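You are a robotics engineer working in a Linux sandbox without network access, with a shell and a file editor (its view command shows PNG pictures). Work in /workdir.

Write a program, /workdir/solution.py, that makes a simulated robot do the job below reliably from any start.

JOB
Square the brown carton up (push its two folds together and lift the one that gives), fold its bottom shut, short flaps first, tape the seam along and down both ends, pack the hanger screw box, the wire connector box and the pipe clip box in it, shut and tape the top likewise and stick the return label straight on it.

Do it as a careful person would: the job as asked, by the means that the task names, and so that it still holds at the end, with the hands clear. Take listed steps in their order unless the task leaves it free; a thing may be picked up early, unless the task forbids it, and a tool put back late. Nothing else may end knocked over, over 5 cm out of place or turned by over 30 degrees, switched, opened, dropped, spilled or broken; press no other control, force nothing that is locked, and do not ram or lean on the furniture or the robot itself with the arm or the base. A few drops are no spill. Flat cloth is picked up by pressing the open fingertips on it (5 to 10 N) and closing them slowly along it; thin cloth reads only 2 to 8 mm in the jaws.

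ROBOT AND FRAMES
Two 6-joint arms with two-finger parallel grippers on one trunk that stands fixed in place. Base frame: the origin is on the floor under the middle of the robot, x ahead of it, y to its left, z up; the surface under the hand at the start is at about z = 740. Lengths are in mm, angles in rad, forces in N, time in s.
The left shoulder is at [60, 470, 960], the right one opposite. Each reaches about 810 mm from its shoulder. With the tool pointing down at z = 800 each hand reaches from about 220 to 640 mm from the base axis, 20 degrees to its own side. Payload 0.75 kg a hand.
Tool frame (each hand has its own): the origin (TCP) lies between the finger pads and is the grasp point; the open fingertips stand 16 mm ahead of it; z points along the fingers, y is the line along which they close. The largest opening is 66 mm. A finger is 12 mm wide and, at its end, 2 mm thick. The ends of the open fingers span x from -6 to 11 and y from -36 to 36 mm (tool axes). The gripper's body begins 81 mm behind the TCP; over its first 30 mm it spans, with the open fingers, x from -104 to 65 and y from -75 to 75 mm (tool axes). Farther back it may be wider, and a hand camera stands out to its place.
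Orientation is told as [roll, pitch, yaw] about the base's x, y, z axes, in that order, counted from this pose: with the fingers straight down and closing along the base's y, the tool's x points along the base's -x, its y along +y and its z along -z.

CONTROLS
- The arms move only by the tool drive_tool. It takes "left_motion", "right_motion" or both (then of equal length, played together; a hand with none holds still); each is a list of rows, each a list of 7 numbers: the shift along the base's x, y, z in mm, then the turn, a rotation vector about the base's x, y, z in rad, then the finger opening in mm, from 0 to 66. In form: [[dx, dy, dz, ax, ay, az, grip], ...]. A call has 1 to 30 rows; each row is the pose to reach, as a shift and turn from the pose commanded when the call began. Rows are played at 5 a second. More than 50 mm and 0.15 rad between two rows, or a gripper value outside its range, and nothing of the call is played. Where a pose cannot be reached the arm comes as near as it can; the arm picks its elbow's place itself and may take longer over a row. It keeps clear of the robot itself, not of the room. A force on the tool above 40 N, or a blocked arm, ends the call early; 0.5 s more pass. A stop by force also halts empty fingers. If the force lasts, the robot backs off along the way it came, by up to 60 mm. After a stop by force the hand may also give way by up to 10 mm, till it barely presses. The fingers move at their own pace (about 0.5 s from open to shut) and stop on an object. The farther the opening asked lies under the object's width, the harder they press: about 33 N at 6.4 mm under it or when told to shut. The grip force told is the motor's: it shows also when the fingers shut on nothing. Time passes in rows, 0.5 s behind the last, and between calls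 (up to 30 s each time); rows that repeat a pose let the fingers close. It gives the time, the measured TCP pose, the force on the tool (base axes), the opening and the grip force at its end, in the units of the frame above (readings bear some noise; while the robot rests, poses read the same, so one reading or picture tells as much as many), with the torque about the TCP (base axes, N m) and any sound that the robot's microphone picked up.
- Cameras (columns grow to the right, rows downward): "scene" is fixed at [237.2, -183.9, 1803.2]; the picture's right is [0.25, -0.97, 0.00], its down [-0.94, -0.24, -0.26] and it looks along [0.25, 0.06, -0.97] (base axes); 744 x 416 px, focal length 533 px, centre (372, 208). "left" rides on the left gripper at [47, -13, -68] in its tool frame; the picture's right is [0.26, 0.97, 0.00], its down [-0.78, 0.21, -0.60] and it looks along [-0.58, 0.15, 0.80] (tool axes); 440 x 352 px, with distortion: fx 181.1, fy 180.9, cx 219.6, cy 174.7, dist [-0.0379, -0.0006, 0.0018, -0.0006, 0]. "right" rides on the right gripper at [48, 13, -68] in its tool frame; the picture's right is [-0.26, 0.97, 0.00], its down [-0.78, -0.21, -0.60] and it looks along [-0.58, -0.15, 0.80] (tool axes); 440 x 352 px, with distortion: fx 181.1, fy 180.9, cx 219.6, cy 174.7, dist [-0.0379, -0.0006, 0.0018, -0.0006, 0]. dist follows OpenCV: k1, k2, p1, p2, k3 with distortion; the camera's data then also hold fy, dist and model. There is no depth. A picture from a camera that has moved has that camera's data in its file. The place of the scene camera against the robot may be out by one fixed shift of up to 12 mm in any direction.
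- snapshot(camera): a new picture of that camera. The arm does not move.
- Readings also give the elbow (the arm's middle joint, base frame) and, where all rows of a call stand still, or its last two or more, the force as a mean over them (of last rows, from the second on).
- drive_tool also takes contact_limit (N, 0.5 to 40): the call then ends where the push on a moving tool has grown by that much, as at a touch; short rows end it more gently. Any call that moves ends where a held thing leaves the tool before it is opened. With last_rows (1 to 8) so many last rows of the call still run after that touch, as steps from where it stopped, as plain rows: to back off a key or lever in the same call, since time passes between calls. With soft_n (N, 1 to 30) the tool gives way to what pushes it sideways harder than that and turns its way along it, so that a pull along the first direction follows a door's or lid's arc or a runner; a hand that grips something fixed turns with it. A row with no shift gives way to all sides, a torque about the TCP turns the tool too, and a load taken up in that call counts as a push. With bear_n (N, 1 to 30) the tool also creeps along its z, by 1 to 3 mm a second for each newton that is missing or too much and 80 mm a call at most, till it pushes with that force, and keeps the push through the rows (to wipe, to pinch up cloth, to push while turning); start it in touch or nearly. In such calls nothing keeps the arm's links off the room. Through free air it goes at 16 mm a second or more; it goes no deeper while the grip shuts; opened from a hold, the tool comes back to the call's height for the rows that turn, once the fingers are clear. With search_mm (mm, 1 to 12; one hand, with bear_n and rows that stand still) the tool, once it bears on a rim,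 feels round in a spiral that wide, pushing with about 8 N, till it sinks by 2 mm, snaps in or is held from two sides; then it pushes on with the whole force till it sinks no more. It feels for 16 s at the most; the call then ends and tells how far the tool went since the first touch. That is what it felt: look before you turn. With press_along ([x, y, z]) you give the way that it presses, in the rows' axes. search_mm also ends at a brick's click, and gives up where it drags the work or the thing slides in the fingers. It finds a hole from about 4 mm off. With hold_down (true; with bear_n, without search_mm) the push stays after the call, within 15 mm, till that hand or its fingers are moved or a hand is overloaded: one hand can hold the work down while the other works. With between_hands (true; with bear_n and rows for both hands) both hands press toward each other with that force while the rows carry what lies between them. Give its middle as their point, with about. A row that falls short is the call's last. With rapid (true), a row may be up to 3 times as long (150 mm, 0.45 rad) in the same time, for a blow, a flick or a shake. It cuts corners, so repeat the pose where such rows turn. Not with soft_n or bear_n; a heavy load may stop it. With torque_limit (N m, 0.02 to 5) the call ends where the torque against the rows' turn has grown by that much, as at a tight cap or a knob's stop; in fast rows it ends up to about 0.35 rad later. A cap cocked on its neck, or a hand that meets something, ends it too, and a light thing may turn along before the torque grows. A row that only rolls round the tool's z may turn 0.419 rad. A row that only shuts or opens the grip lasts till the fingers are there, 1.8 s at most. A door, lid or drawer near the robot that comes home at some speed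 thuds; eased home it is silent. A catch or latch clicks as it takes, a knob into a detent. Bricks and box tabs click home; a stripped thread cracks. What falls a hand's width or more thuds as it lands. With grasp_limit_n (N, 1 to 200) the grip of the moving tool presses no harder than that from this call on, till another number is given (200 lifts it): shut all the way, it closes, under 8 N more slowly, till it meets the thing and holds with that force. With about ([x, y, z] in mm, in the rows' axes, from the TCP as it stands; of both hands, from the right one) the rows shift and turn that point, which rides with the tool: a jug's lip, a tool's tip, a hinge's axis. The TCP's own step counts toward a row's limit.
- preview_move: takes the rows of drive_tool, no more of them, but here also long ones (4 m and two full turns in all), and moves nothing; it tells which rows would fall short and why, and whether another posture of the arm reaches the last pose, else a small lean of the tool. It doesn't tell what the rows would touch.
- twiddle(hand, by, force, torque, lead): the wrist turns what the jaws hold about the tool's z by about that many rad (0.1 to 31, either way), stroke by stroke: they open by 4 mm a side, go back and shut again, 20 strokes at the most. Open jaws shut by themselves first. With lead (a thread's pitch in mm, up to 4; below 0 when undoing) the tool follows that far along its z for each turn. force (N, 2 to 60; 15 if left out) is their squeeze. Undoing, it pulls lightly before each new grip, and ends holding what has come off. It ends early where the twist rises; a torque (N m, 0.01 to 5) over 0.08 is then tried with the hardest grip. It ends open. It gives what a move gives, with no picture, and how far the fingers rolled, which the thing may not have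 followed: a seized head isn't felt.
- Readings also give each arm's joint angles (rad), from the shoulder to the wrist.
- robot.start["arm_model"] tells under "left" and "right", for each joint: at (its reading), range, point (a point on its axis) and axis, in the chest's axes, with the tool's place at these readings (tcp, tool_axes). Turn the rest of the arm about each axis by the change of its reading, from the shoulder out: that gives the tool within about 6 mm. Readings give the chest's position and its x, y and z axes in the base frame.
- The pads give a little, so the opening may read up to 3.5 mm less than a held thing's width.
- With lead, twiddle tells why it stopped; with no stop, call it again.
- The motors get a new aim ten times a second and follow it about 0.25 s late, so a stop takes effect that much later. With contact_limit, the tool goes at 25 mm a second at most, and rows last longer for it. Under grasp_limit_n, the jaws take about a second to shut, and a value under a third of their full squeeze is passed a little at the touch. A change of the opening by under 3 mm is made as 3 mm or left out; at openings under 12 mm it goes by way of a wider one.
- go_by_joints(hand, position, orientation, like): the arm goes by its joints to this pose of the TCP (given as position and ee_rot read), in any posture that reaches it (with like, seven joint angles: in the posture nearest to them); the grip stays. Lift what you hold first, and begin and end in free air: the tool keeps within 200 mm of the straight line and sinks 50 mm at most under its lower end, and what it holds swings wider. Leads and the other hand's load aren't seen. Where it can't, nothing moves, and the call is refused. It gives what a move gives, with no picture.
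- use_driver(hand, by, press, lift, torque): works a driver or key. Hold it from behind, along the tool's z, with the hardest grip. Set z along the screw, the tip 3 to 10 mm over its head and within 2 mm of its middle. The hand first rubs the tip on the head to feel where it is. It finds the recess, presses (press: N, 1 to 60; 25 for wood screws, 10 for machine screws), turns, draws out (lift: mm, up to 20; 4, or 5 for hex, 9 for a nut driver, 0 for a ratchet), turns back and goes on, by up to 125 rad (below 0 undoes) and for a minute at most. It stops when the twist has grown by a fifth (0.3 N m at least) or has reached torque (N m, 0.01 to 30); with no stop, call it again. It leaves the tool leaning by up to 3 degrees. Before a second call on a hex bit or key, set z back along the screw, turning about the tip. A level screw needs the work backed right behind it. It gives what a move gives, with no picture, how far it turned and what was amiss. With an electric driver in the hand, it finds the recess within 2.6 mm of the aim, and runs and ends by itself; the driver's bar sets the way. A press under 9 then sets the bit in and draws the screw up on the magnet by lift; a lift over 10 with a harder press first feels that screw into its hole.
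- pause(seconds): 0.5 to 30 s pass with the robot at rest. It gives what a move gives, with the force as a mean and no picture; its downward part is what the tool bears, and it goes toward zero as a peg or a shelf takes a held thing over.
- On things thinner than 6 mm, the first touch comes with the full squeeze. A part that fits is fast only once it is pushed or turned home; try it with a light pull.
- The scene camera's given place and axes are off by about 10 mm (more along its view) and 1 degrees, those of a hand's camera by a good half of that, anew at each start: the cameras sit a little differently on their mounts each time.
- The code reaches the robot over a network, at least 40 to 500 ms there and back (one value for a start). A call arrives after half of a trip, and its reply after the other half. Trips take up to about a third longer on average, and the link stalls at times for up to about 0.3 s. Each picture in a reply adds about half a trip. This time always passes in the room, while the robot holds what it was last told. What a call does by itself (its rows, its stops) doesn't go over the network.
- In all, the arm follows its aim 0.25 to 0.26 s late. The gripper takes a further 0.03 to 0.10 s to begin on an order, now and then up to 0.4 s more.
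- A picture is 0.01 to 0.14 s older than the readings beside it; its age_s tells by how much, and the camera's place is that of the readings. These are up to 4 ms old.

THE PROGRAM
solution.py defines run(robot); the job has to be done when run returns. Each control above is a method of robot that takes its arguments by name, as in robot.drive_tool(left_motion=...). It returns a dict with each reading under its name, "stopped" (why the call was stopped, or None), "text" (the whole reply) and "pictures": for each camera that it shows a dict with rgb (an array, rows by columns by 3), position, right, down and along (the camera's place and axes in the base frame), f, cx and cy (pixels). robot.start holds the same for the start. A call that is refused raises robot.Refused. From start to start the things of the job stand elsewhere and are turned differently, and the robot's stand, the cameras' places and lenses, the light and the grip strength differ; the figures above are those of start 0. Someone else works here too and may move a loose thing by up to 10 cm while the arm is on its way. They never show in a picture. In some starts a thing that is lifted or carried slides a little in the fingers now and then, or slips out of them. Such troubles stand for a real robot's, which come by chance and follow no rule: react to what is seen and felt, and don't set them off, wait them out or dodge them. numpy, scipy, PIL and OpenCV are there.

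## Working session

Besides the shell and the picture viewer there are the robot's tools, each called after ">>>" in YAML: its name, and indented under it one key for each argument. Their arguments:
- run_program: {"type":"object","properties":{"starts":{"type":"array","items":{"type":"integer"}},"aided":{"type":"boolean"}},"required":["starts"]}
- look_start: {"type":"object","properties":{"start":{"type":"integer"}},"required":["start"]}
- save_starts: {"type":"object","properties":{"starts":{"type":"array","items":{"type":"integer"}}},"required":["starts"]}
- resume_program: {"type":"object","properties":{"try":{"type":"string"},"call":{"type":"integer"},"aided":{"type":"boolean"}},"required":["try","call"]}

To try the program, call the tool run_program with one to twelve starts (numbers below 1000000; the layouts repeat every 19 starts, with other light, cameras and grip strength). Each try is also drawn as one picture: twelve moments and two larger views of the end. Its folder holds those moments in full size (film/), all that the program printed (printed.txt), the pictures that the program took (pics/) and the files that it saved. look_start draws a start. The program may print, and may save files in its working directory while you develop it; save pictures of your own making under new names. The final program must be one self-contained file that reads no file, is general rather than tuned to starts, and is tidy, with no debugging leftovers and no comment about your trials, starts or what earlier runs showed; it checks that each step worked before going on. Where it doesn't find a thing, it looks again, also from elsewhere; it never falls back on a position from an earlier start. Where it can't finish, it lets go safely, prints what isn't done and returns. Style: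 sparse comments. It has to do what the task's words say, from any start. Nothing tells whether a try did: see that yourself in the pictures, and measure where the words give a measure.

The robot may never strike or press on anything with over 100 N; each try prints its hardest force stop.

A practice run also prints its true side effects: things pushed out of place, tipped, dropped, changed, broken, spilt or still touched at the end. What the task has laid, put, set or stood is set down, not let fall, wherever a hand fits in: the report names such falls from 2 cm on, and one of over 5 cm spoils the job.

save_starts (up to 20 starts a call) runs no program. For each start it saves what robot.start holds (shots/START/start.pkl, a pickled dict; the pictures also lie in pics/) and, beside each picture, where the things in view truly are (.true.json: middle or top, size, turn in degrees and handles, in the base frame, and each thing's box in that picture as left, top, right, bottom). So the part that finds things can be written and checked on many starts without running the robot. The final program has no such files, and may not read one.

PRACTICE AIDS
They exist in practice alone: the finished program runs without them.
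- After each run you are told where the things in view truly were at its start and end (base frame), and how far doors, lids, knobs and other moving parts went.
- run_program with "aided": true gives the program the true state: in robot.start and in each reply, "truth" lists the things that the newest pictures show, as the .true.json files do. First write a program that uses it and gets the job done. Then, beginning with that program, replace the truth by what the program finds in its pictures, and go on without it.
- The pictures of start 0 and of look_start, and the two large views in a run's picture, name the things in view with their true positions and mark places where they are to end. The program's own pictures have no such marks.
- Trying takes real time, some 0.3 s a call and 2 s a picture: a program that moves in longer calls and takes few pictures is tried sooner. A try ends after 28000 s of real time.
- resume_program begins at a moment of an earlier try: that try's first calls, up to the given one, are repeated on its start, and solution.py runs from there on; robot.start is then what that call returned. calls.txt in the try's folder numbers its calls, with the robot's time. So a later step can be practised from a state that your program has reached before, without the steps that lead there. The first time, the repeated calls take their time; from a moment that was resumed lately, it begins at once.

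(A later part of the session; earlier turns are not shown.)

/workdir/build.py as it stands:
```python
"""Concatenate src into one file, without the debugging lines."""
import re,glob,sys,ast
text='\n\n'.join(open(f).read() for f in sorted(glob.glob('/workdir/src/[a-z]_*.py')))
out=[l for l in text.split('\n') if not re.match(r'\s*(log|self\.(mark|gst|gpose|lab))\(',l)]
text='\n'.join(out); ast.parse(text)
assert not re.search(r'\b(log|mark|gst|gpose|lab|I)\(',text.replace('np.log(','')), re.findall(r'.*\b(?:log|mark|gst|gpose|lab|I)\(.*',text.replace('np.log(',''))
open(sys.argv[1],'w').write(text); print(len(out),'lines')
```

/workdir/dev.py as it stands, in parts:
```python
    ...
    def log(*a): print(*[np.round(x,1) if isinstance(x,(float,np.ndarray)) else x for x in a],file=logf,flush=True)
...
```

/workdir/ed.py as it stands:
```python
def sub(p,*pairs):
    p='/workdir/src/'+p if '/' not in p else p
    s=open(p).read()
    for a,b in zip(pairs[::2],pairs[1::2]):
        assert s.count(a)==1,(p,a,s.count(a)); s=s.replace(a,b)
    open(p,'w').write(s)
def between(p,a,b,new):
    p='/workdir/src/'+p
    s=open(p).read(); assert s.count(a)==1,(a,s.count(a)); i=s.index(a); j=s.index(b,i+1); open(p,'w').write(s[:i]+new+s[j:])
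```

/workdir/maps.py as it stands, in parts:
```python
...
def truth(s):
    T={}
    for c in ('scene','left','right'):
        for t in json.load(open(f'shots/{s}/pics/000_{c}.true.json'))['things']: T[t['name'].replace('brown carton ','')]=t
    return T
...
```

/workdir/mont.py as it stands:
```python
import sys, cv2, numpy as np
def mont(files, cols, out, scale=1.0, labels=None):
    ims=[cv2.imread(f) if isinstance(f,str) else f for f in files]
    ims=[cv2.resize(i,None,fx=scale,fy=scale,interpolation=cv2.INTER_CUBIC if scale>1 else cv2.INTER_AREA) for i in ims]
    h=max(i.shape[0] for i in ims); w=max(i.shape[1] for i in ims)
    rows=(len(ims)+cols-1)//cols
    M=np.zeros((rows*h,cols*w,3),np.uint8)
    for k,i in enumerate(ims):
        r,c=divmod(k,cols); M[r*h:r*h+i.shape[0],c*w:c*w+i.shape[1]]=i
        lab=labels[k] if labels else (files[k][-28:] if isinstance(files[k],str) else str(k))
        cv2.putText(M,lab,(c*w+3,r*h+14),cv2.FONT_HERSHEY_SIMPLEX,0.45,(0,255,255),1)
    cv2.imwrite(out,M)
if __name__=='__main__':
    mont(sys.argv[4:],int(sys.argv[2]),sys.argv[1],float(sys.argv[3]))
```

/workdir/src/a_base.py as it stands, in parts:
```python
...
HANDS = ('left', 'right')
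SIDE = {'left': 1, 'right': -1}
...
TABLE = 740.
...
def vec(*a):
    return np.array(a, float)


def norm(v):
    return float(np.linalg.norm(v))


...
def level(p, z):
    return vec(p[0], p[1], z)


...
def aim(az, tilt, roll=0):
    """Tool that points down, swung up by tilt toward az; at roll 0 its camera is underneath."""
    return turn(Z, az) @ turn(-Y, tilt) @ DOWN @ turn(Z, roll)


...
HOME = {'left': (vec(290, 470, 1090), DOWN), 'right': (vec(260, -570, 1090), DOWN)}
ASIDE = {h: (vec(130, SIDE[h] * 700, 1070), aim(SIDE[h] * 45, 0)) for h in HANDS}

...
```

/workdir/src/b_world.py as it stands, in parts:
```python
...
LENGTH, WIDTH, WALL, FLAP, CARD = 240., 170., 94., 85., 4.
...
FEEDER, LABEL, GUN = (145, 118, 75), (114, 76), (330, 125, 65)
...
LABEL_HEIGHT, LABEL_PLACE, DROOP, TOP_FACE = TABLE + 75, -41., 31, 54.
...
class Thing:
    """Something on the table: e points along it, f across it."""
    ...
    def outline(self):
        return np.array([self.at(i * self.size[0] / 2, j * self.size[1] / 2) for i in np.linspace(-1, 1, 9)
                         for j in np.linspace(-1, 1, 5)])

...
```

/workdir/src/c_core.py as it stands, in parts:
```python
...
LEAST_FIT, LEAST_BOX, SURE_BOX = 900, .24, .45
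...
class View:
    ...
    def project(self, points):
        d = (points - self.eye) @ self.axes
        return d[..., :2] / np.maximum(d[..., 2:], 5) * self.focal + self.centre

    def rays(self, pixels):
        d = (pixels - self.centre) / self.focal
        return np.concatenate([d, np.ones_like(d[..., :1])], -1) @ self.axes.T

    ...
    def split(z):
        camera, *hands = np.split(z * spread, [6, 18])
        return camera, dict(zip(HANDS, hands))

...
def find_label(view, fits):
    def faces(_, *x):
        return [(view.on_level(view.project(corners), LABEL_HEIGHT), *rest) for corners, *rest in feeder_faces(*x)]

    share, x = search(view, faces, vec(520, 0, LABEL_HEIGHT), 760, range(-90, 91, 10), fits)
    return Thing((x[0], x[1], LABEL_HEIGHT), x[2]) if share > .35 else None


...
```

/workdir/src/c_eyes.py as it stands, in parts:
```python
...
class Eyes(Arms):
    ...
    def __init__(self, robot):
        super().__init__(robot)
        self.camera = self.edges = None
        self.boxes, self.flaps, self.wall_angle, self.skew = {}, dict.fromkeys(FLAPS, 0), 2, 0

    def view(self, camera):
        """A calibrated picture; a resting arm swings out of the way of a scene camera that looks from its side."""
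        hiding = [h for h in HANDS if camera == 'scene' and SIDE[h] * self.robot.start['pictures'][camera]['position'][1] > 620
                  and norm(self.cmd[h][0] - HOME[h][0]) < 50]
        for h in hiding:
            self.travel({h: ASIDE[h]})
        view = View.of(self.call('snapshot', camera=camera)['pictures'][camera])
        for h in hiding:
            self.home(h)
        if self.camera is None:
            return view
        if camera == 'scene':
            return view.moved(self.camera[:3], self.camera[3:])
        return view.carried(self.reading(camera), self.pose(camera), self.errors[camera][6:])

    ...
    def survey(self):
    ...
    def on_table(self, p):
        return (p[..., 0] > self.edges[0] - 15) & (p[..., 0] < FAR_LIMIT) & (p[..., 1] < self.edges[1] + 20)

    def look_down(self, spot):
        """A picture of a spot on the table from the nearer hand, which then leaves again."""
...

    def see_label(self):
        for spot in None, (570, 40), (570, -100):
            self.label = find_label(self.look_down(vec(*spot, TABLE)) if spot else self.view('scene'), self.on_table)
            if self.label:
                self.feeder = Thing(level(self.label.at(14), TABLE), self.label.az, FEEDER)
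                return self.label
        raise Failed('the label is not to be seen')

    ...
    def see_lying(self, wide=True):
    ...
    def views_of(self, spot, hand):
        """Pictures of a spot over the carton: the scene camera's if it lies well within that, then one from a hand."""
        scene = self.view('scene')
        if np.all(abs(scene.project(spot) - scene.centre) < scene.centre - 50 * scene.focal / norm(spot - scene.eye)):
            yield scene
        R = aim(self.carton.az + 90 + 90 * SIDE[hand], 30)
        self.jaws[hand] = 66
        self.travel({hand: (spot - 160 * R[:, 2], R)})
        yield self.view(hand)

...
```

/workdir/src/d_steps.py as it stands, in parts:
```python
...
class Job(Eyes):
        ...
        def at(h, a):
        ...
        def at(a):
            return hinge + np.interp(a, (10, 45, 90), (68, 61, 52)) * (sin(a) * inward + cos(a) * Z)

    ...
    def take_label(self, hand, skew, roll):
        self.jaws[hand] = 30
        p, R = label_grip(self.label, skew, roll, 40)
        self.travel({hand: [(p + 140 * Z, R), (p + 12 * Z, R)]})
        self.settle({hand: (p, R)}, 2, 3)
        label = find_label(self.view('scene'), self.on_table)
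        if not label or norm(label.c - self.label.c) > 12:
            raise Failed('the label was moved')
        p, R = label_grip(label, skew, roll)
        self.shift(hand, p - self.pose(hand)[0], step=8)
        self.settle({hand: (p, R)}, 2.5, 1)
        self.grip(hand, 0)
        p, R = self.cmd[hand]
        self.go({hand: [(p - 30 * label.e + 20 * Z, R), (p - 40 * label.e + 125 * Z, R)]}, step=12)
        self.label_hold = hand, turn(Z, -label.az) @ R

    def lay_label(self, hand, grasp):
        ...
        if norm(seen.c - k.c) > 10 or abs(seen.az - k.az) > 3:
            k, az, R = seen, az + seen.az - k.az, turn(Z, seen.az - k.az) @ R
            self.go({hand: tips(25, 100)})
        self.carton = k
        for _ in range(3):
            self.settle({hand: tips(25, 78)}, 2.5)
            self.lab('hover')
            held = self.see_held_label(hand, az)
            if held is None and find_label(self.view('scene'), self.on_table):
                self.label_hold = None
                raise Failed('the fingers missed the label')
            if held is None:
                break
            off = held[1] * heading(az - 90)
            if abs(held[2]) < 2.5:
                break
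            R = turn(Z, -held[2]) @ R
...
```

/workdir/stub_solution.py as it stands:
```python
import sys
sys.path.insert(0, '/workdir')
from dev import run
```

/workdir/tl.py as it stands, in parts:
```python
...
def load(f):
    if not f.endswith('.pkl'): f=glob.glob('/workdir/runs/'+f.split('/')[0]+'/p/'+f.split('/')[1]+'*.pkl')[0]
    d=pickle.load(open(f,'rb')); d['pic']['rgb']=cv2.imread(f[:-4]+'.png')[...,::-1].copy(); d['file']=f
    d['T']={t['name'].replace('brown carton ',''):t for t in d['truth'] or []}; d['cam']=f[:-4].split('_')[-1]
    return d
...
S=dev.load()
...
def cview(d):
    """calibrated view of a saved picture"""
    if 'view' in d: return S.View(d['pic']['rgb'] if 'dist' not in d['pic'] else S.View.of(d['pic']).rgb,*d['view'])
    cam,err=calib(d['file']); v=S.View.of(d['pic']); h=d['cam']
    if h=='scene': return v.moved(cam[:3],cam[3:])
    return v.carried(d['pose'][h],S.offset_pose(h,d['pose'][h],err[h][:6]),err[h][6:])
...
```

View /workdir/v/b.png

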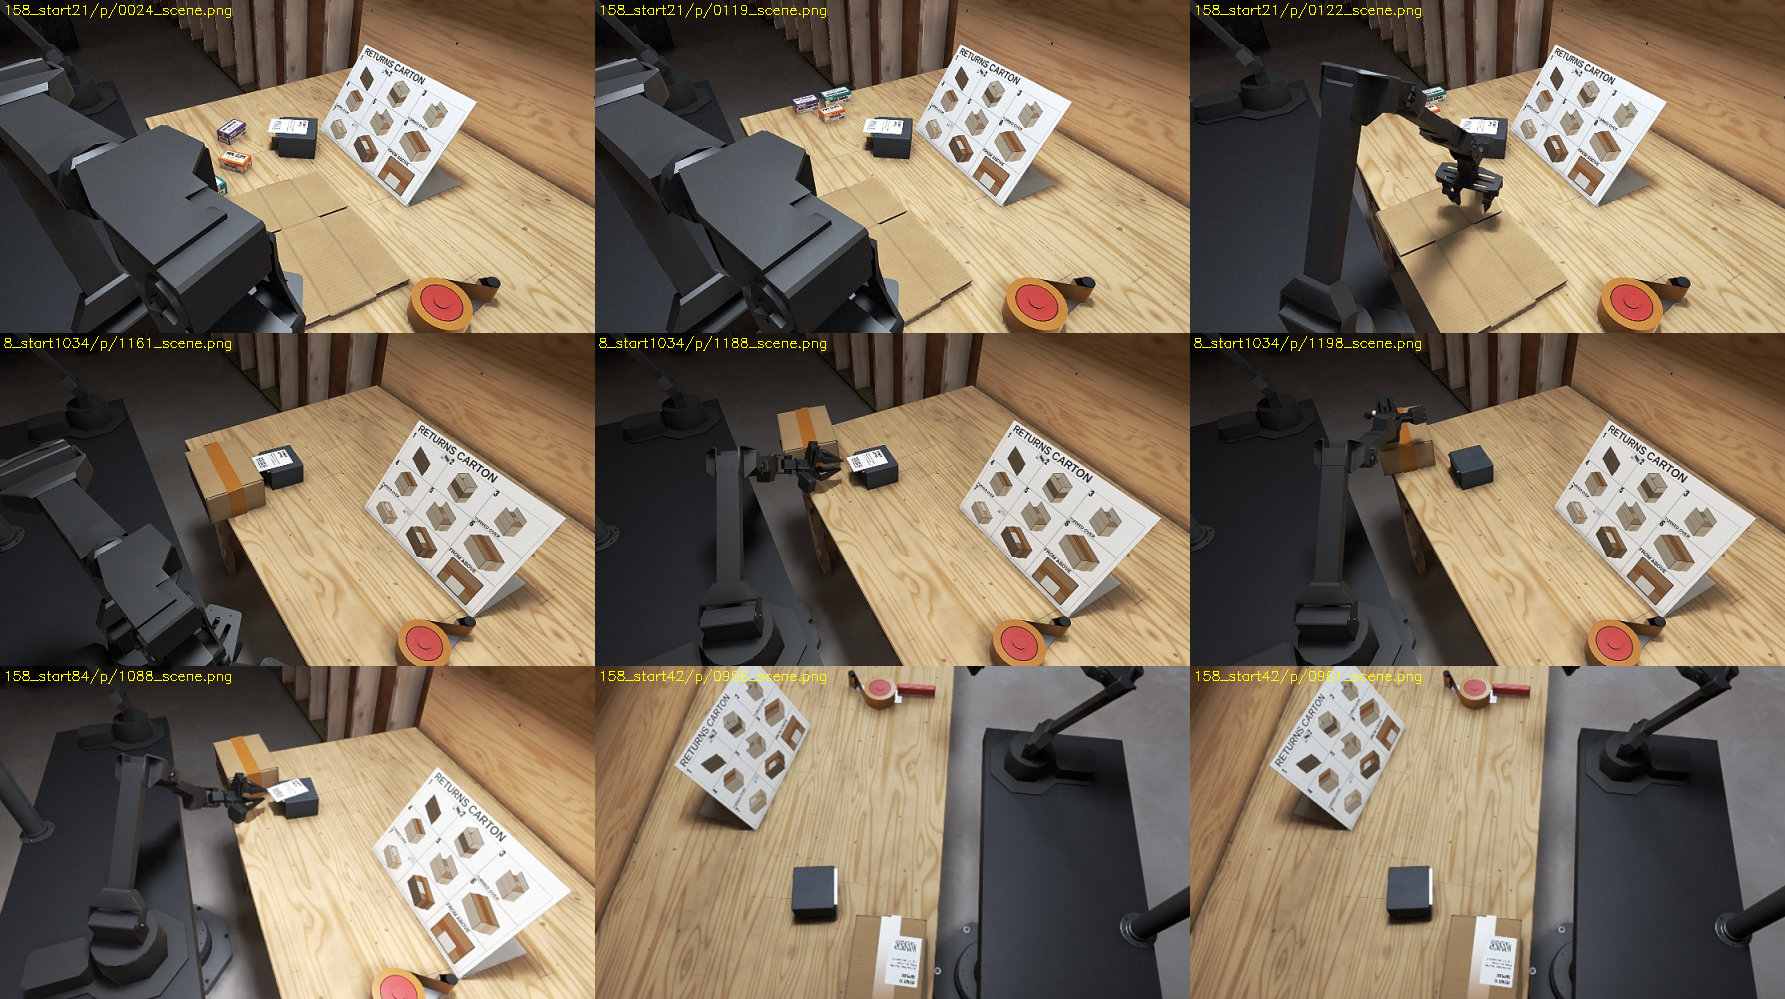

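```bash
cd /workdir; grep -n "LEAST_FIT" src/*.py | cut -c1-150; sed -n '/def expect_lying/,/def [a-z_]*(self/p' src/d_steps.py; sed -n '/def slide(/,/def [a-z_]*(self/p' src/d_steps.py; grep -h "^fit " runs/1[3-5]*/log.txt | awk '{print int($2/100)*100}' | sort -n | uniq -c | tr '\n' ' '
```

```text
src/c_core.py:5:LEAST_FIT, LEAST_BOX, SURE_BOX = 900, .24, .45
src/c_eyes.py:53:        if fit < LEAST_FIT:
src/c_eyes.py:162:        if fit < LEAST_FIT * (1 if wide else .3):
src/c_eyes.py:172:        log('fit', round(fit)) if fit < 1.5 * LEAST_FIT else 0
src/c_eyes.py:173:        if fit < LEAST_FIT * (.3 if hidden else 1):
    def expect_lying(self, k, tolerance):
        if norm(self.see_lying(False).c - k.c) > tolerance:
            raise Failed('the carton was moved')

    def lift_fold(self, k, angle, stop, force):
    def slide(self, place):
        k, up = self.carton, 30 if self.carton.c[2] == ON_BOTTOM else 17
        place = Thing(level(place.c, k.c[2]), place.az)
        self.carry(Thing(k.at(z=up), k.az), Thing(place.at(z=up), place.az), 0, place)
        log('SLIDE from', I(k.c), round(k.az), 'to', I(place.c), place.az)
        return self.see_standing()

    def line_up(self, *free):
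      2 -6000       2 -5100       1 -1400       1 -600       2 -500       2 -300       2 -200       2 -100       8 0       1 100       8 200       1 300       4 400       2 500      12 800       7 900       3 1000       7 1100       4 1200       2 1300 
```

```bash
cd /workdir; sed -n 16,46p src/b_world.py; cat > /tmp/e1.py <<'E'
from ed import *
sub('src/a_base.py',"vec(130, SIDE[h] * 700, 1070), aim(SIDE[h] * 45, 0)","vec(40, SIDE[h] * 780, 990), aim(SIDE[h] * 90, 0)")
sub('src/c_eyes.py','''        self.camera = self.edges = None
''','''        self.camera = self.edges = self.label = None
        self.hiders = [h for h in HANDS if SIDE[h] * robot.start['pictures']['scene']['position'][1] > 620]
''',
'''        hiding = [h for h in HANDS if camera == 'scene' and SIDE[h] * self.robot.start['pictures'][camera]['position'][1] > 620
                  and norm(self.cmd[h][0] - HOME[h][0]) < 50]
''','''        hiding = [h for h in self.hiders if camera == 'scene' and norm(self.cmd[h][0] - HOME[h][0]) < 50]
''',
'''    def see_label(self):
        for spot in None, (570, 40), (570, -100):
            self.label = find_label(self.look_down(vec(*spot, TABLE)) if spot else self.view('scene'), self.on_table)
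            if self.label:
                self.feeder = Thing(level(self.label.at(14), TABLE), self.label.az, FEEDER)
                return self.label
''','''    def label_in(self, view, within):
        """The label on its feeder, no farther than that from where it was last seen."""
        return find_label(view, lambda p: self.on_table(p) & (not self.label or np.linalg.norm(p - self.label.c, axis=-1) < within))

    def see_label(self):
        for spot in None, (570, 40), (570, -100):
            label = self.label_in(self.look_down(vec(*spot, TABLE)) if spot else self.view('scene'), 220)
            if label:
                self.label, self.feeder = label, Thing(level(label.at(14), TABLE), label.az, FEEDER)
                return label
''',
'''        if fit < LEAST_FIT * (.3 if hidden else 1):
''','''        shown = np.mean(scene.shows(Thing(k.at(z=TOP_FACE), k.az, (LENGTH, WIDTH, 0)).outline()))
        if fit < LEAST_FIT * (.3 if hidden else max(.3, shown)):
''',
'''        """Pictures of a spot over the carton: the scene camera's if it lies well within that, then one from a hand."""
        scene = self.view('scene')
        if np.all(abs(scene.project(spot) - scene.centre) < scene.centre - 50 * scene.focal / norm(spot - scene.eye)):
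            yield scene
''','''        """Pictures of a spot over the carton: the scene camera's if it shows it well from above, then one from a hand."""
        if not self.hiders:
            scene = self.view('scene')
            if scene.shows(spot, 50 * scene.focal / norm(spot - scene.eye)):
                yield scene
''')
sub('src/c_core.py','''    def rays(self, pixels):
''','''    def shows(self, points, margin=0):
        return np.all(abs(self.project(points) - self.centre) < self.centre - margin, -1)

    def rays(self, pixels):
''')
sub('src/d_steps.py',"label = find_label(self.view('scene'), self.on_table)\n","label = self.label_in(self.view('scene'), 40)\n",
"if held is None and find_label(self.view('scene'), self.on_table):","if held is None and self.label_in(self.view('scene'), 40):")
E
PYTHONPATH=.:$PYTHONPATH python3 /tmp/e1.py; grep -n "self\.label\b" src/*.py | cut -c1-160; cat > /tmp/t7.py <<'E'
from tl import *
import re
S.log=lambda *a:None
class E(S.Eyes):
    def __init__(s): s.edges=(200,450)
e=E()
fs=[f for f in glob.glob('/workdir/runs/158*/p/*scene.pkl')+glob.glob('/workdir/runs/14[2-5]*/p/*scene.pkl') if int(os.path.basename(f)[:4])>600]
n=0
for f in sorted(fs):
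    d=pickle.load(open(f,'rb'))
    if 'take_label' in d['who'] or ('see_held_label' in d['who'] and n%3==0):
        d=load(f); v=cview(d); st=sorted(glob.glob(f.split('/p/')[0]+'/st_*.pkl'),key=os.path.getmtime)
        e.label=pickle.load(open(st[1],'rb')).get('label')
        if e.label is None: continue
        l=e.label_in(v,40); t=d['T'].get('return label')
        print(f.split('/')[3],os.path.basename(f)[:4],'take' if 'take_label' in d['who'] else 'gone', 'none' if l is None else np.r_[(l.c-e.label.c)[:2],l.az-e.label.az].round(),flush=True)
    n+='see_held_label' in d['who']
d=load('158_start42/0961'); v=cview(d); k=S.Thing(*d['carton'])
print(np.mean(v.shows(S.Thing(k.at(z=S.TOP_FACE), k.az, (S.LENGTH, S.WIDTH, 0)).outline())), v.shows(k.c,50*v.focal/S.norm(k.c-v.eye)))
E
PYTHONPATH=.:$PYTHONPATH timeout 150 python3 /tmp/t7.py
```

```text
    """Something on the table: e points along it, f across it."""

    def __init__(self, c, az, size=None):
        self.c, self.az, self.size = vec(*c), az, size
        c, s = math.cos(math.radians(az)), math.sin(math.radians(az))
        self.axes = np.array([[c, s, 0], [s, -c, 0], [0, 0, 1]])
        self.e, self.f = self.axes[:2]

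    def at(self, e=0., f=0., z=0.):
        return self.c + e * self.e + f * self.f + z * Z

    def local(self, p):
        return (p - self.c) @ self.axes.T

    def outline(self):
        return np.array([self.at(i * self.size[0] / 2, j * self.size[1] / 2) for i in np.linspace(-1, 1, 9)
                         for j in np.linspace(-1, 1, 5)])

    def distance(self, p):
        d = self.local(p)
        over = np.stack([abs(d[..., 0]) - self.size[0] / 2, abs(d[..., 1]) - self.size[1] / 2,
                         p[..., 2] - TABLE - self.size[2]], -1)
        return np.linalg.norm(np.maximum(over, 0), axis=-1)

    def gap(self, other):
        """Room to another thing on the table; below zero where they overlap."""
        return (abs(self.local(other.outline())[:, :2]) - vec(*self.size[:2]) / 2).max(1).min()


TOP = Thing((0, 0, TABLE), 0, (4000, 4000, 0))
PLATFORM = Thing((0, 0, TABLE), 0, (2 * ROBOT_FRONT, 1400, 95))
src/c_eyes.py:14:        self.camera = self.edges = self.label = None
src/c_eyes.py:83:        return find_label(view, lambda p: self.on_table(p) & (not self.label or np.linalg.norm(p - self.label.c, axis=-1) < within))
src/c_eyes.py:89:                self.label, self.feeder = label, Thing(level(label.at(14), TABLE), label.az, FEEDER)
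src/d_steps.py:1090:        p, R = label_grip(self.label, skew, roll, 40)
src/d_steps.py:1094:        if not label or norm(label.c - self.label.c) > 12:
src/d_steps.py:1177:            _, hand, skew, roll, place = plan_label(self.label, self.obstacles(), self.edges, k)
142_start1002 0974 take [0. 0. 1.]
142_start1004 0869 take [-2.  0.  0.]
142_start1005 0849 take [-0.  0.  0.]
142_start1011 0853 take [ 1. -0. -0.]
142_start112 0819 take [-1.  1.  1.]
142_start114 0819 take [0. 0. 0.]
142_start115 0850 take [ 1. -0.  0.]
142_start120 0921 take [-0.  0.  1.]
142_start122 1013 take [-0.  0.  1.]
158_start1034 1188 take [-0. -1. -1.]
158_start1034 1198 gone none
158_start1034 1304 take none
158_start216 0845 take [6. 4. 2.]
158_start216 0856 gone none
158_start221 1005 take [-1.  0. -1.]
158_start221 1026 gone none
158_start42 0881 take [ 0.  0. -0.]
158_start84 1088 take [-6.  4. 16.]
158_start84 1105 take [-4.  4. 14.]
158_start84 1122 take [-6.  4. 16.]
158_start84 1138 take [-7.  5. 14.]
158_start84 1154 take [-4.  4. 14.]
158_start84 1170 take [-6.  4. 16.]
158_start84 1186 take [-6.  4. 16.]
158_start84 1202 take [-4.  4. 14.]
158_start84 1219 take [-4.  4. 14.]
158_start84 1236 take [-6.  4. 16.]
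158_start84 1252 take [-4.  4. 14.]
158_start84 1269 take [-4.  4. 14.]
0.7777777777777778 True
```

```bash
cd /workdir; cat > /tmp/e1.py <<'E'
from ed import *
sub('src/c_eyes.py',"label = self.label_in(self.look_down(vec(*spot, TABLE)) if spot else self.view('scene'), 220)",
"label = find_label(self.look_down(vec(*spot, TABLE)), self.on_table) if spot else self.label_in(self.view('scene'), 220)")
E
PYTHONPATH=.:$PYTHONPATH python3 /tmp/e1.py; cp stub_solution.py solution.py; cat > cfg.py <<'E'
exec(open('/workdir/aided.py').read())
def main(s):
    s.watch=1
    s.survey()
    log('camera',s.camera*[1,1,1,57,57,57])
    for n,b in s.boxes.items():
        if n in s.truth: log(n,I(b.c),'err',I((b.c-vec(*s.truth[n]['centre']))[:2]))
    log('label err',I(s.label.c-vec(*s.truth['return label']['centre'])))
    s.see_lying()
E
```

```text
(no output)
```

>>> run_program:
  starts: [21,84]
  aided: true

```text
start 21: the program ran to its end; ended at 155 s after 61 calls; force stops 0; side effects: none; picture: runs/159_start21/film.png
truly, at the start (base frame, mm): brown carton middle [447.0, -212.0, 742.0], turned -95.0 degrees; hanger screw box middle [294.0, -19.0, 760.0], turned 108.0 degrees; brown carton inside top [402.0, -208.0, 828.0], turned -95.0 degrees; wire connector box middle [452.0, 189.0, 760.0], turned 29.0 degrees; pipe clip box middle [400.0, 37.0, 758.0], turned -53.0 degrees; return label middle [582.0, 50.0, 815.0], turned -126.0 degrees; brown carton left bottom flap middle [360.0, -169.0, 749.0], turned to 0.0 degrees (shut 90.0, open 0.0); brown carton front bottom flap middle [353.0, -204.0, 742.0], turned to 0.0 degrees (shut 90.0, open 0.0); brown carton left wall middle [450.0, -177.0, 749.0], turned to 2.0 degrees (shut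 90.0, open 0.0); brown carton back bottom flap middle [339.0, -373.0, 752.0], turned to 0.0 degrees (shut 90.0, open 0.0); brown carton left top flap middle [539.0, -184.0, 749.0], turned to 0.0 degrees (shut 90.0, open 0.0); brown carton back wall middle [432.0, -381.0, 752.0], turned to 178.0 degrees (shut 90.0, open 0.0); brown carton front top flap middle [540.0, -220.0, 742.0], turned to 0.0 degrees (shut 90.0, open 0.0); brown carton right bottom flap middle [340.0, -409.0, 745.0], turned to -0.0 degrees (shut 90.0, open 0.0); brown carton right wall middle [429.0, -416.0, 745.0], turned to 2.0 degrees (shut 90.0, open 0.0); brown carton back top flap middle [526.0, -389.0, 752.0], turned to 0.0 degrees (shut 90.0, open 0.0)
truly, at the end (base frame, mm): brown carton middle [447.0, -212.0, 742.0], turned -95.0 degrees; hanger screw box middle [294.0, -19.0, 760.0], turned 108.0 degrees; brown carton inside top [402.0, -208.0, 828.0], turned -95.0 degrees; wire connector box middle [452.0, 189.0, 760.0], turned 29.0 degrees; pipe clip box middle [400.0, 37.0, 758.0], turned -53.0 degrees; return label middle [582.0, 50.0, 815.0], turned -126.0 degrees; brown carton right bottom flap middle [340.0, -409.0, 745.0], turned to -0.0 degrees (shut 90.0, open 0.0); brown carton back bottom flap middle [339.0, -373.0, 752.0], turned to 0.0 degrees (shut 90.0, open 0.0); brown carton right wall middle [429.0, -416.0, 745.0], turned to 2.0 degrees (shut 90.0, open 0.0); brown carton back wall middle [432.0, -381.0, 752.0], turned to 178.0 degrees (shut 90.0, open 0.0); red tape gun middle [515.0, -616.0, 769.0], turned 20.0 degrees; brown carton right top flap middle [519.0, -424.0, 745.0], turned to -0.0 degrees (shut 90.0, open 0.0)
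truly, parts that move: brown carton left bottom flap turns from 90 (shut) to 0 (open) degrees: 0 at the start, 0 to 0 on the way, 0 at the end; brown carton front bottom flap turns from 90 (shut) to 0 (open) degrees: 0 at the start, 0 to 0 on the way, 0 at the end; brown carton left wall turns from 90 (shut) to 0 (open) degrees: 2 at the start, 2 to 2 on the way, 2 at the end; brown carton back bottom flap turns from 90 (shut) to 0 (open) degrees: 0 at the start, 0 to 0 on the way, 0 at the end; brown carton left top flap turns from 90 (shut) to 0 (open) degrees: 0 at the start, 0 to 0 on the way, 0 at the end; brown carton back wall turns from 90 (shut) to 0 (open) degrees: 178 at the start, 178 to 178 on the way, 178 at the end; brown carton front top flap turns from 90 (shut) to 0 (open) degrees: 0 at the start, 0 to 0 on the way, 0 at the end; brown carton right bottom flap turns from 90 (shut) to 0 (open) degrees: -0 at the start, -0 to -0 on the way, -0 at the end

start 84: the program ran to its end; ended at 154 s after 58 calls; force stops 0; side effects: none; picture: runs/159_start84/film.png
truly, at the start (base frame, mm): brown carton middle [449.0, -309.0, 742.0], turned -79.0 degrees; hanger screw box middle [378.0, 168.0, 760.0], turned -101.0 degrees; brown carton inside top [405.0, -318.0, 828.0], turned -79.0 degrees; wire connector box middle [445.0, 16.0, 760.0], turned -90.0 degrees; pipe clip box middle [391.0, -130.0, 758.0], turned -4.0 degrees; return label middle [531.0, -9.0, 815.0], turned -96.0 degrees; brown carton left bottom flap middle [353.0, -292.0, 749.0], turned to 0.0 degrees (shut 90.0, open 0.0); brown carton front bottom flap middle [357.0, -327.0, 742.0], turned to 0.0 degrees (shut 90.0, open 0.0); brown carton left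 wall middle [442.0, -274.0, 749.0], turned to 2.0 degrees (shut 90.0, open 0.0); label feeder middle [557.0, -11.0, 777.0], turned -96.0 degrees; brown carton back bottom flap middle [390.0, -494.0, 752.0], turned to 0.0 degrees (shut 90.0, open 0.0); brown carton back wall middle [482.0, -475.0, 752.0], turned to 178.0 degrees (shut 90.0, open 0.0); brown carton left top flap middle [530.0, -256.0, 749.0], turned to 0.0 degrees (shut 90.0, open 0.0); brown carton right bottom flap middle [401.0, -527.0, 745.0], turned to -0.0 degrees (shut 90.0, open 0.0); brown carton front top flap middle [541.0, -290.0, 742.0], turned to 0.0 degrees (shut 90.0, open 0.0); brown carton right wall middle [489.0, -510.0, 745.0], turned to 2.0 degrees (shut 90.0, open 0.0)
truly, at the end (base frame, mm): hanger screw box middle [378.0, 168.0, 760.0], turned -101.0 degrees; brown carton inside top [405.0, -318.0, 828.0], turned -79.0 degrees; wire connector box middle [445.0, 16.0, 760.0], turned -90.0 degrees; pipe clip box middle [391.0, -130.0, 758.0], turned -4.0 degrees; return label middle [531.0, -9.0, 815.0], turned -96.0 degrees; brown carton back bottom flap middle [390.0, -494.0, 752.0], turned to 0.0 degrees (shut 90.0, open 0.0); brown carton right bottom flap middle [401.0, -527.0, 745.0], turned to -0.0 degrees (shut 90.0, open 0.0); brown carton back wall middle [482.0, -475.0, 752.0], turned to 178.0 degrees (shut 90.0, open 0.0); brown carton right wall middle [489.0, -510.0, 745.0], turned to 2.0 degrees (shut 90.0, open 0.0); brown carton front bottom flap middle [357.0, -327.0, 742.0], turned to 0.0 degrees (shut 90.0, open 0.0); red tape gun middle [527.0, -723.0, 769.0], turned 23.0 degrees; brown carton left bottom flap middle [353.0, -292.0, 749.0], turned to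 0.0 degrees (shut 90.0, open 0.0)
truly, parts that move: brown carton left bottom flap turns from 90 (shut) to 0 (open) degrees: 0 at the start, 0 to 0 on the way, 0 at the end; brown carton front bottom flap turns from 90 (shut) to 0 (open) degrees: 0 at the start, 0 to 0 on the way, 0 at the end; brown carton left wall turns from 90 (shut) to 0 (open) degrees: 2 at the start, 2 to 2 on the way, 2 at the end; brown carton back bottom flap turns from 90 (shut) to 0 (open) degrees: 0 at the start, 0 to 0 on the way, 0 at the end; brown carton back wall turns from 90 (shut) to 0 (open) degrees: 178 at the start, 178 to 178 on the way, 178 at the end; brown carton left top flap turns from 90 (shut) to 0 (open) degrees: 0 at the start, 0 to 0 on the way, 0 at the end; brown carton right bottom flap turns from 90 (shut) to 0 (open) degrees: -0 at the start, -0 to -0 on the way, -0 at the end; brown carton front top flap turns from 90 (shut) to 0 (open) degrees: 0 at the start, 0 to 0 on the way, 0 at the end
```

```bash
cd /workdir; for s in 21 84; do grep -v "^#\|share" runs/159_start$s/log.txt | cut -c1-170; grep -c '!!' runs/159_start$s/log.txt; done; python3 mont.py v/b.png 2 1 $(ls runs/159_start21/p/*scene.png | tail -1) $(ls runs/159_start84/p/*scene.png | tail -1); python3 build.py final_d.py && python3 -c "import final_d; print('ok')" && cp final_d.py solution.py; diff final_c.py final_d.py
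```

```text
calibrated 615 811 [101, 85, 52, 55, 41, 78, 31, 35, 75, 94, 82, 82] [-0.9  0.3 -1.1  0.7 -0.4 -1.8  0.1  0.3 -0.3 -1.3 -1.1 -1.9 -0.1 -0.9  0.8  0.6 -0.3 -0.2 -0.   0.2 
  edges (230,444) carton (443,-222,744) 84 label (582,35,815) -35 gun (508,-622,740) 21 ['(294,-28)', '(455,175)', '(399,31)']
camera [-10.2   3.4 -16.7   0.7  -0.4  -1.8]
hanger screw box (294,-28,740) err (0,-9)
wire connector box (455,175,740) err (3,-14)
pipe clip box (399,31,740) err (-1,-6)
label err (-0,-15,0)
  lying (442,-222,744) 84 ang 2 [] err (-5,-10,-1)
== end @call 61 pics 26 clock 155 real 158 cpu 31
0
calibrated 458 600 [9, 49, 28, 38, 17, 24, 64, 59, 75, 69, 70, 98] [-0.1  0.3  0.8  1.2  0.3  1.   0.1  0.2  0.1 -0.   0.8  1.3  2.1  0.2 -0.3 -0.8  0.1 -0.  -1.2 -0.   0
  edges (322,352) carton (445,-307,744) 102 label (528,-9,815) -7 gun (528,-716,740) 24 ['(373,167)', '(440,16)', '(383,-126)']
camera [-0.8  3.7 12.1  1.2  0.3  1. ]
hanger screw box (373,167,740) err (-5,-1)
wire connector box (440,16,740) err (-5,-0)
pipe clip box (383,-126,740) err (-8,4)
label err (-3,0,0)
  lying (445,-308,744) 102 ang 3 [] err (-4,2,1)
== end @call 58 pics 25 clock 154 real 154 cpu 30
0
2431 lines
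ok
139a140
> ASIDE = {h: (vec(40, SIDE[h] * 780, 990), aim(SIDE[h] * 90, 0)) for h in HANDS}
544a546,548
>     def shows(self, points, margin=0):
>         return np.all(abs(self.project(points) - self.centre) < self.centre - margin, -1)
> 
917c921,924
<     share, x = search(view, lambda view, *x: feeder_faces(*x), vec(520, 0, LABEL_HEIGHT), 760, range(-90, 91, 10), fits)
---
>     def faces(_, *x):
>         return [(view.on_level(view.project(corners), LABEL_HEIGHT), *rest) for corners, *rest in feeder_faces(*x)]
> 
>     share, x = search(view, faces, vec(520, 0, LABEL_HEIGHT), 760, range(-90, 91, 10), fits)
1045c1052,1053
<         self.camera = self.edges = None
---
>         self.camera = self.edges = self.label = None
>         self.hiders = [h for h in HANDS if SIDE[h] * robot.start['pictures']['scene']['position'][1] > 620]
1048a1057,1060
>         """A calibrated picture; a resting arm swings out of the way of a scene camera that looks from its side."""
>         hiding = [h for h in self.hiders if camera == 'scene' and norm(self.cmd[h][0] - HOME[h][0]) < 50]
>         for h in hiding:
>             self.travel({h: ASIDE[h]})
1049a1062,1063
>         for h in hiding:
>             self.home(h)
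1104a1119,1122
>     def label_in(self, view, within):
>         """The label on its feeder, no farther than that from where it was last seen."""
>         return find_label(view, lambda p: self.on_table(p) & (not self.label or np.linalg.norm(p - self.label.c, axis=-1) < within))
> 
1107,1110c1125,1128
<             self.label = find_label(self.look_down(vec(*spot, TABLE)) if spot else self.view('scene'), self.on_table)
<             if self.label:
<                 self.feeder = Thing(level(self.label.at(14), TABLE), self.label.az, FEEDER)
<                 return self.label
---
>             label = find_label(self.look_down(vec(*spot, TABLE)), self.on_table) if spot else self.label_in(self.view('scene'), 220)
>             if label:
>                 self.label, self.feeder = label, Thing(level(label.at(14), TABLE), label.az, FEEDER)
>                 return label
1196c1214,1215
<         if fit < LEAST_FIT * (.3 if hidden else 1):
---
>         shown = np.mean(scene.shows(Thing(k.at(z=TOP_FACE), k.az, (LENGTH, WIDTH, 0)).outline()))
>         if fit < LEAST_FIT * (.3 if hidden else max(.3, shown)):
1211,1214c1230,1234
<         """Pictures of a spot over the carton: the scene camera's if it lies well within that, then one from a hand."""
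<         scene = self.view('scene')
<         if np.all(abs(scene.project(spot) - scene.centre) < scene.centre - 50 * scene.focal / norm(spot - scene.eye)):
<             yield scene
---
>         """Pictures of a spot over the carton: the scene camera's if it shows it well from above, then one from a hand."""
>         if not self.hiders:
>             scene = self.view('scene')
>             if scene.shows(spot, 50 * scene.focal / norm(spot - scene.eye)):
>                 yield scene
2298c2318
<         label = find_label(self.view('scene'), self.on_table)
---
>         label = self.label_in(self.view('scene'), 40)
2330c2350
<             if held is None and find_label(self.view('scene'), self.on_table):
---
>             if held is None and self.label_in(self.view('scene'), 40):
```

View /workdir/v/b.png

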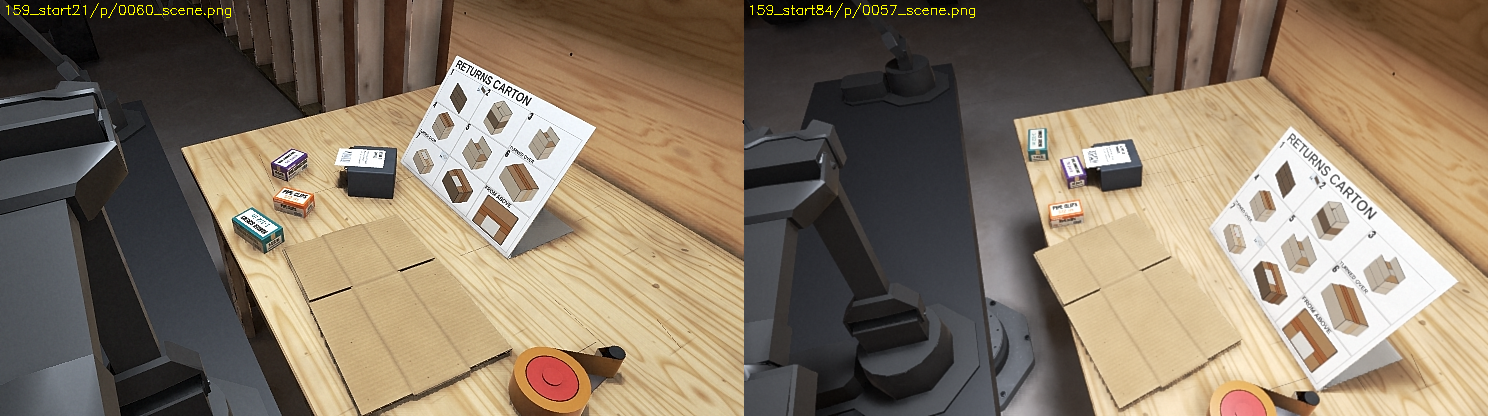

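>>> run_program:
  starts: [21,1034,1036,1037,1038,1039,1040,1041,1042,1043,1044,1045]

```text
start 21: the program ran to its end; ended at 2733 s after 1288 calls; force stops 0; side effects: none; picture: runs/160_start21/film.png
truly, at the start (base frame, mm): brown carton middle [447.0, -212.0, 742.0], turned -95.0 degrees; hanger screw box middle [294.0, -19.0, 760.0], turned 108.0 degrees; brown carton inside top [402.0, -208.0, 828.0], turned -95.0 degrees; wire connector box middle [452.0, 189.0, 760.0], turned 29.0 degrees; pipe clip box middle [400.0, 37.0, 758.0], turned -53.0 degrees; return label middle [582.0, 50.0, 815.0], turned -126.0 degrees; brown carton left bottom flap middle [360.0, -169.0, 749.0], turned to 0.0 degrees (shut 90.0, open 0.0); brown carton front bottom flap middle [353.0, -204.0, 742.0], turned to 0.0 degrees (shut 90.0, open 0.0); brown carton left wall middle [450.0, -177.0, 749.0], turned to 2.0 degrees (shut 90.0, open 0.0); brown carton back bottom flap middle [339.0, -373.0, 752.0], turned to 0.0 degrees (shut 90.0, open 0.0); brown carton left top flap middle [539.0, -184.0, 749.0], turned to 0.0 degrees (shut 90.0, open 0.0); brown carton back wall middle [432.0, -381.0, 752.0], turned to 178.0 degrees (shut 90.0, open 0.0); brown carton front top flap middle [540.0, -220.0, 742.0], turned to 0.0 degrees (shut 90.0, open 0.0); brown carton right bottom flap middle [340.0, -409.0, 745.0], turned to -0.0 degrees (shut 90.0, open 0.0); brown carton right wall middle [429.0, -416.0, 745.0], turned to 2.0 degrees (shut 90.0, open 0.0); brown carton back top flap middle [526.0, -389.0, 752.0], turned to 0.0 degrees (shut 90.0, open 0.0)
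truly, at the end (base frame, mm): brown carton middle [464.0, -98.0, 792.0], turned -81.0 degrees; return label middle [338.0, -117.0, 845.0], turned -171.0 degrees; red tape gun middle [501.0, -608.0, 769.0], turned 23.0 degrees
truly, parts that move: brown carton left bottom flap turns from 90 (shut) to 0 (open) degrees: 0 at the start, -0.1 to 162.7 on the way, 89.7 at the end; brown carton front bottom flap turns from 90 (shut) to 0 (open) degrees: 0 at the start, 0 to 90.5 on the way, 90 at the end; brown carton left wall turns from 90 (shut) to 0 (open) degrees: 2 at the start, 2 to 135 on the way, 88.5 at the end; brown carton back bottom flap turns from 90 (shut) to 0 (open) degrees: 0 at the start, 0 to 90.5 on the way, 90 at the end; brown carton left top flap turns from 90 (shut) to 0 (open) degrees: 0 at the start, -0.2 to 163.1 on the way, 97.2 at the end; brown carton back wall turns from 90 (shut) to 0 (open) degrees: 178 at the start, 45 to 178 on the way, 91.5 at the end; brown carton front top flap turns from 90 (shut) to 0 (open) degrees: 0 at the start, -42.8 to 90.3 on the way, 90.1 at the end; brown carton right bottom flap turns from 90 (shut) to 0 (open) degrees: -0 at the start, -0 to 162.8 on the way, 89.7 at the end
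Trouble: some of the seam is bare.
Trouble: some of the seam is bare.
Trouble: some of the seam is bare.
Trouble: some of the seam is bare.
The carton is packed, taped and labelled.

start 1034: the program ran to its end; ended at 1936 s after 973 calls; force stops 1, the hardest at 40 N; side effects: none; picture: runs/160_start1034/film.png
truly, at the start (base frame, mm): brown carton middle [449.0, -309.0, 742.0], turned -79.0 degrees; hanger screw box middle [378.0, 168.0, 760.0], turned -101.0 degrees; brown carton inside top [405.0, -318.0, 828.0], turned -79.0 degrees; wire connector box middle [445.0, 16.0, 760.0], turned -90.0 degrees; pipe clip box middle [391.0, -130.0, 758.0], turned -4.0 degrees; return label middle [531.0, -9.0, 815.0], turned -96.0 degrees; brown carton left bottom flap middle [353.0, -292.0, 749.0], turned to 0.0 degrees (shut 90.0, open 0.0); brown carton front bottom flap middle [357.0, -327.0, 742.0], turned to 0.0 degrees (shut 90.0, open 0.0); brown carton left wall middle [442.0, -274.0, 749.0], turned to 2.0 degrees (shut 90.0, open 0.0); brown carton back bottom flap middle [390.0, -494.0, 752.0], turned to 0.0 degrees (shut 90.0, open 0.0); brown carton back wall middle [482.0, -475.0, 752.0], turned to 178.0 degrees (shut 90.0, open 0.0); brown carton right bottom flap middle [401.0, -527.0, 745.0], turned to -0.0 degrees (shut 90.0, open 0.0); brown carton left top flap middle [530.0, -256.0, 749.0], turned to 0.0 degrees (shut 90.0, open 0.0); brown carton front top flap middle [541.0, -290.0, 742.0], turned to 0.0 degrees (shut 90.0, open 0.0); brown carton back top flap middle [574.0, -457.0, 752.0], turned to 0.0 degrees (shut 90.0, open 0.0); label feeder middle [557.0, -11.0, 777.0], turned -96.0 degrees
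truly, at the end (base frame, mm): brown carton middle [481.0, 223.0, 792.0], turned -88.0 degrees; return label middle [347.0, 216.0, 845.0], turned 1.0 degrees; brown carton left top flap middle [392.0, 297.0, 833.0], turned to 98.3 degrees (shut 90.0, open 0.0); brown carton left wall middle [390.0, 340.0, 792.0], turned to 88.4 degrees (shut 90.0, open 0.0); brown carton back top flap middle [350.0, 215.0, 843.0], turned to 90.3 degrees (shut 90.0, open 0.0); brown carton front top flap middle [437.0, 222.0, 843.0], turned to 90.2 degrees (shut 90.0, open 0.0); brown carton back wall middle [307.0, 213.0, 792.0], turned to 91.6 degrees (shut 90.0, open 0.0); brown carton right top flap middle [396.0, 140.0, 839.0], turned to 90.0 degrees (shut 90.0, open 0.0); red tape gun middle [530.0, -720.0, 769.0], turned 25.0 degrees
truly, parts that move: brown carton left bottom flap turns from 90 (shut) to 0 (open) degrees: 0 at the start, -0.1 to 162.8 on the way, 89.7 at the end; brown carton front bottom flap turns from 90 (shut) to 0 (open) degrees: 0 at the start, -0.1 to 90.4 on the way, 90 at the end; brown carton left wall turns from 90 (shut) to 0 (open) degrees: 2 at the start, 2 to 135 on the way, 88.4 at the end; brown carton back bottom flap turns from 90 (shut) to 0 (open) degrees: 0 at the start, -1.1 to 90.4 on the way, 90.1 at the end; brown carton back wall turns from 90 (shut) to 0 (open) degrees: 178 at the start, 45 to 178 on the way, 91.6 at the end; brown carton right bottom flap turns from 90 (shut) to 0 (open) degrees: -0 at the start, -0 to 162.8 on the way, 89.8 at the end; brown carton left top flap turns from 90 (shut) to 0 (open) degrees: 0 at the start, -0.9 to 162.5 on the way, 98.3 at the end; brown carton front top flap turns from 90 (shut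) to 0 (open) degrees: 0 at the start, -39.1 to 90.3 on the way, 90.2 at the end
The carton is packed, taped and labelled.

start 1036: the program ran to its end; ended at 1593 s after 854 calls; force stops 2, the hardest at 40 N; side effects: none; picture: runs/160_start1036/film.png
truly, at the start (base frame, mm): hanger screw box middle [381.0, 8.0, 760.0], turned 58.0 degrees; brown carton inside top [511.0, -248.0, 828.0], turned -95.0 degrees; wire connector box middle [390.0, 151.0, 760.0], turned 118.0 degrees; pipe clip box middle [364.0, -146.0, 758.0], turned -3.0 degrees; return label middle [576.0, 27.0, 815.0], turned -110.0 degrees; label feeder middle [600.0, 18.0, 777.0], turned -110.0 degrees; brown carton left bottom flap middle [469.0, -210.0, 749.0], turned to 0.0 degrees (shut 90.0, open 0.0); brown carton front bottom flap middle [462.0, -244.0, 742.0], turned to 0.0 degrees (shut 90.0, open 0.0); brown carton back bottom flap middle [448.0, -414.0, 752.0], turned to 0.0 degrees (shut 90.0, open 0.0); brown carton left wall middle [559.0, -217.0, 749.0], turned to 2.0 degrees (shut 90.0, open 0.0); brown carton back wall middle [542.0, -421.0, 752.0], turned to 178.0 degrees (shut 90.0, open 0.0); brown carton left top flap middle [648.0, -224.0, 749.0], turned to 0.0 degrees (shut 90.0, open 0.0)
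truly, at the end (base frame, mm): brown carton middle [482.0, -166.0, 792.0], turned -94.0 degrees; return label middle [358.0, -148.0, 845.0], turned 177.0 degrees; red tape gun middle [505.0, -652.0, 769.0], turned 25.0 degrees; brown carton right wall middle [386.0, -279.0, 792.0], turned to 90.9 degrees (shut 90.0, open 0.0); brown carton right top flap middle [390.0, -236.0, 839.0], turned to 90.0 degrees (shut 90.0, open 0.0)
truly, parts that move: brown carton left bottom flap turns from 90 (shut) to 0 (open) degrees: 0 at the start, -0.2 to 163 on the way, 89.8 at the end; brown carton front bottom flap turns from 90 (shut) to 0 (open) degrees: 0 at the start, -0.3 to 90.5 on the way, 90 at the end; brown carton back bottom flap turns from 90 (shut) to 0 (open) degrees: 0 at the start, -0.6 to 90.8 on the way, 90 at the end; brown carton left wall turns from 90 (shut) to 0 (open) degrees: 2 at the start, 2 to 135 on the way, 90.9 at the end; brown carton back wall turns from 90 (shut) to 0 (open) degrees: 178 at the start, 45 to 178 on the way, 89.1 at the end; brown carton left top flap turns from 90 (shut) to 0 (open) degrees: 0 at the start, -1.1 to 162.8 on the way, 96.5 at the end; brown carton right bottom flap turns from 90 (shut) to 0 (open) degrees: -0 at the start, -0 to 162.9 on the way, 89.7 at the end; brown carton back top flap turns from 90 (shut) to 0 (open) degrees: 0 at the start, -2.4 to 90.6 on the way, 90.3 at the end
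Trouble: a short flap stands up.
The carton is packed, taped and labelled.

start 1037: the program ran to its end; ended at 440 s after 276 calls; force stops 1, the hardest at 40 N; side effects: none; picture: runs/160_start1037/film.png
truly, at the start (base frame, mm): brown carton middle [451.0, -206.0, 742.0], turned -83.0 degrees; hanger screw box middle [375.0, 135.0, 760.0], turned -91.0 degrees; brown carton inside top [407.0, -211.0, 828.0], turned -83.0 degrees; wire connector box middle [500.0, 114.0, 760.0], turned -157.0 degrees; pipe clip box middle [458.0, -4.0, 758.0], turned 168.0 degrees; return label middle [652.0, 80.0, 815.0], turned -107.0 degrees; brown carton left bottom flap middle [358.0, -182.0, 749.0], turned to 0.0 degrees (shut 90.0, open 0.0); brown carton front bottom flap middle [358.0, -218.0, 742.0], turned to 0.0 degrees (shut 90.0, open 0.0); brown carton left wall middle [447.0, -171.0, 749.0], turned to 2.0 degrees (shut 90.0, open 0.0); brown carton back bottom flap middle [380.0, -386.0, 752.0], turned to 0.0 degrees (shut 90.0, open 0.0); brown carton left top flap middle [536.0, -159.0, 749.0], turned to 0.0 degrees (shut 90.0, open 0.0); brown carton back wall middle [473.0, -374.0, 752.0], turned to 178.0 degrees (shut 90.0, open 0.0); brown carton front top flap middle [544.0, -194.0, 742.0], turned to 0.0 degrees (shut 90.0, open 0.0); brown carton back top flap middle [566.0, -362.0, 752.0], turned to 0.0 degrees (shut 90.0, open 0.0)
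truly, at the end (base frame, mm): brown carton middle [406.0, -98.0, 876.0], turned -6.0 degrees; hanger screw box middle [459.0, 387.0, 760.0], turned 0.0 degrees; brown carton inside top [415.0, -11.0, 921.0], turned -6.0 degrees; wire connector box middle [549.0, 281.0, 760.0], turned 179.0 degrees; pipe clip box middle [577.0, 388.0, 758.0], turned -180.0 degrees; return label middle [652.0, 80.0, 815.0], turned -107.0 degrees; red tape gun middle [541.0, -622.0, 769.0], turned -9.0 degrees
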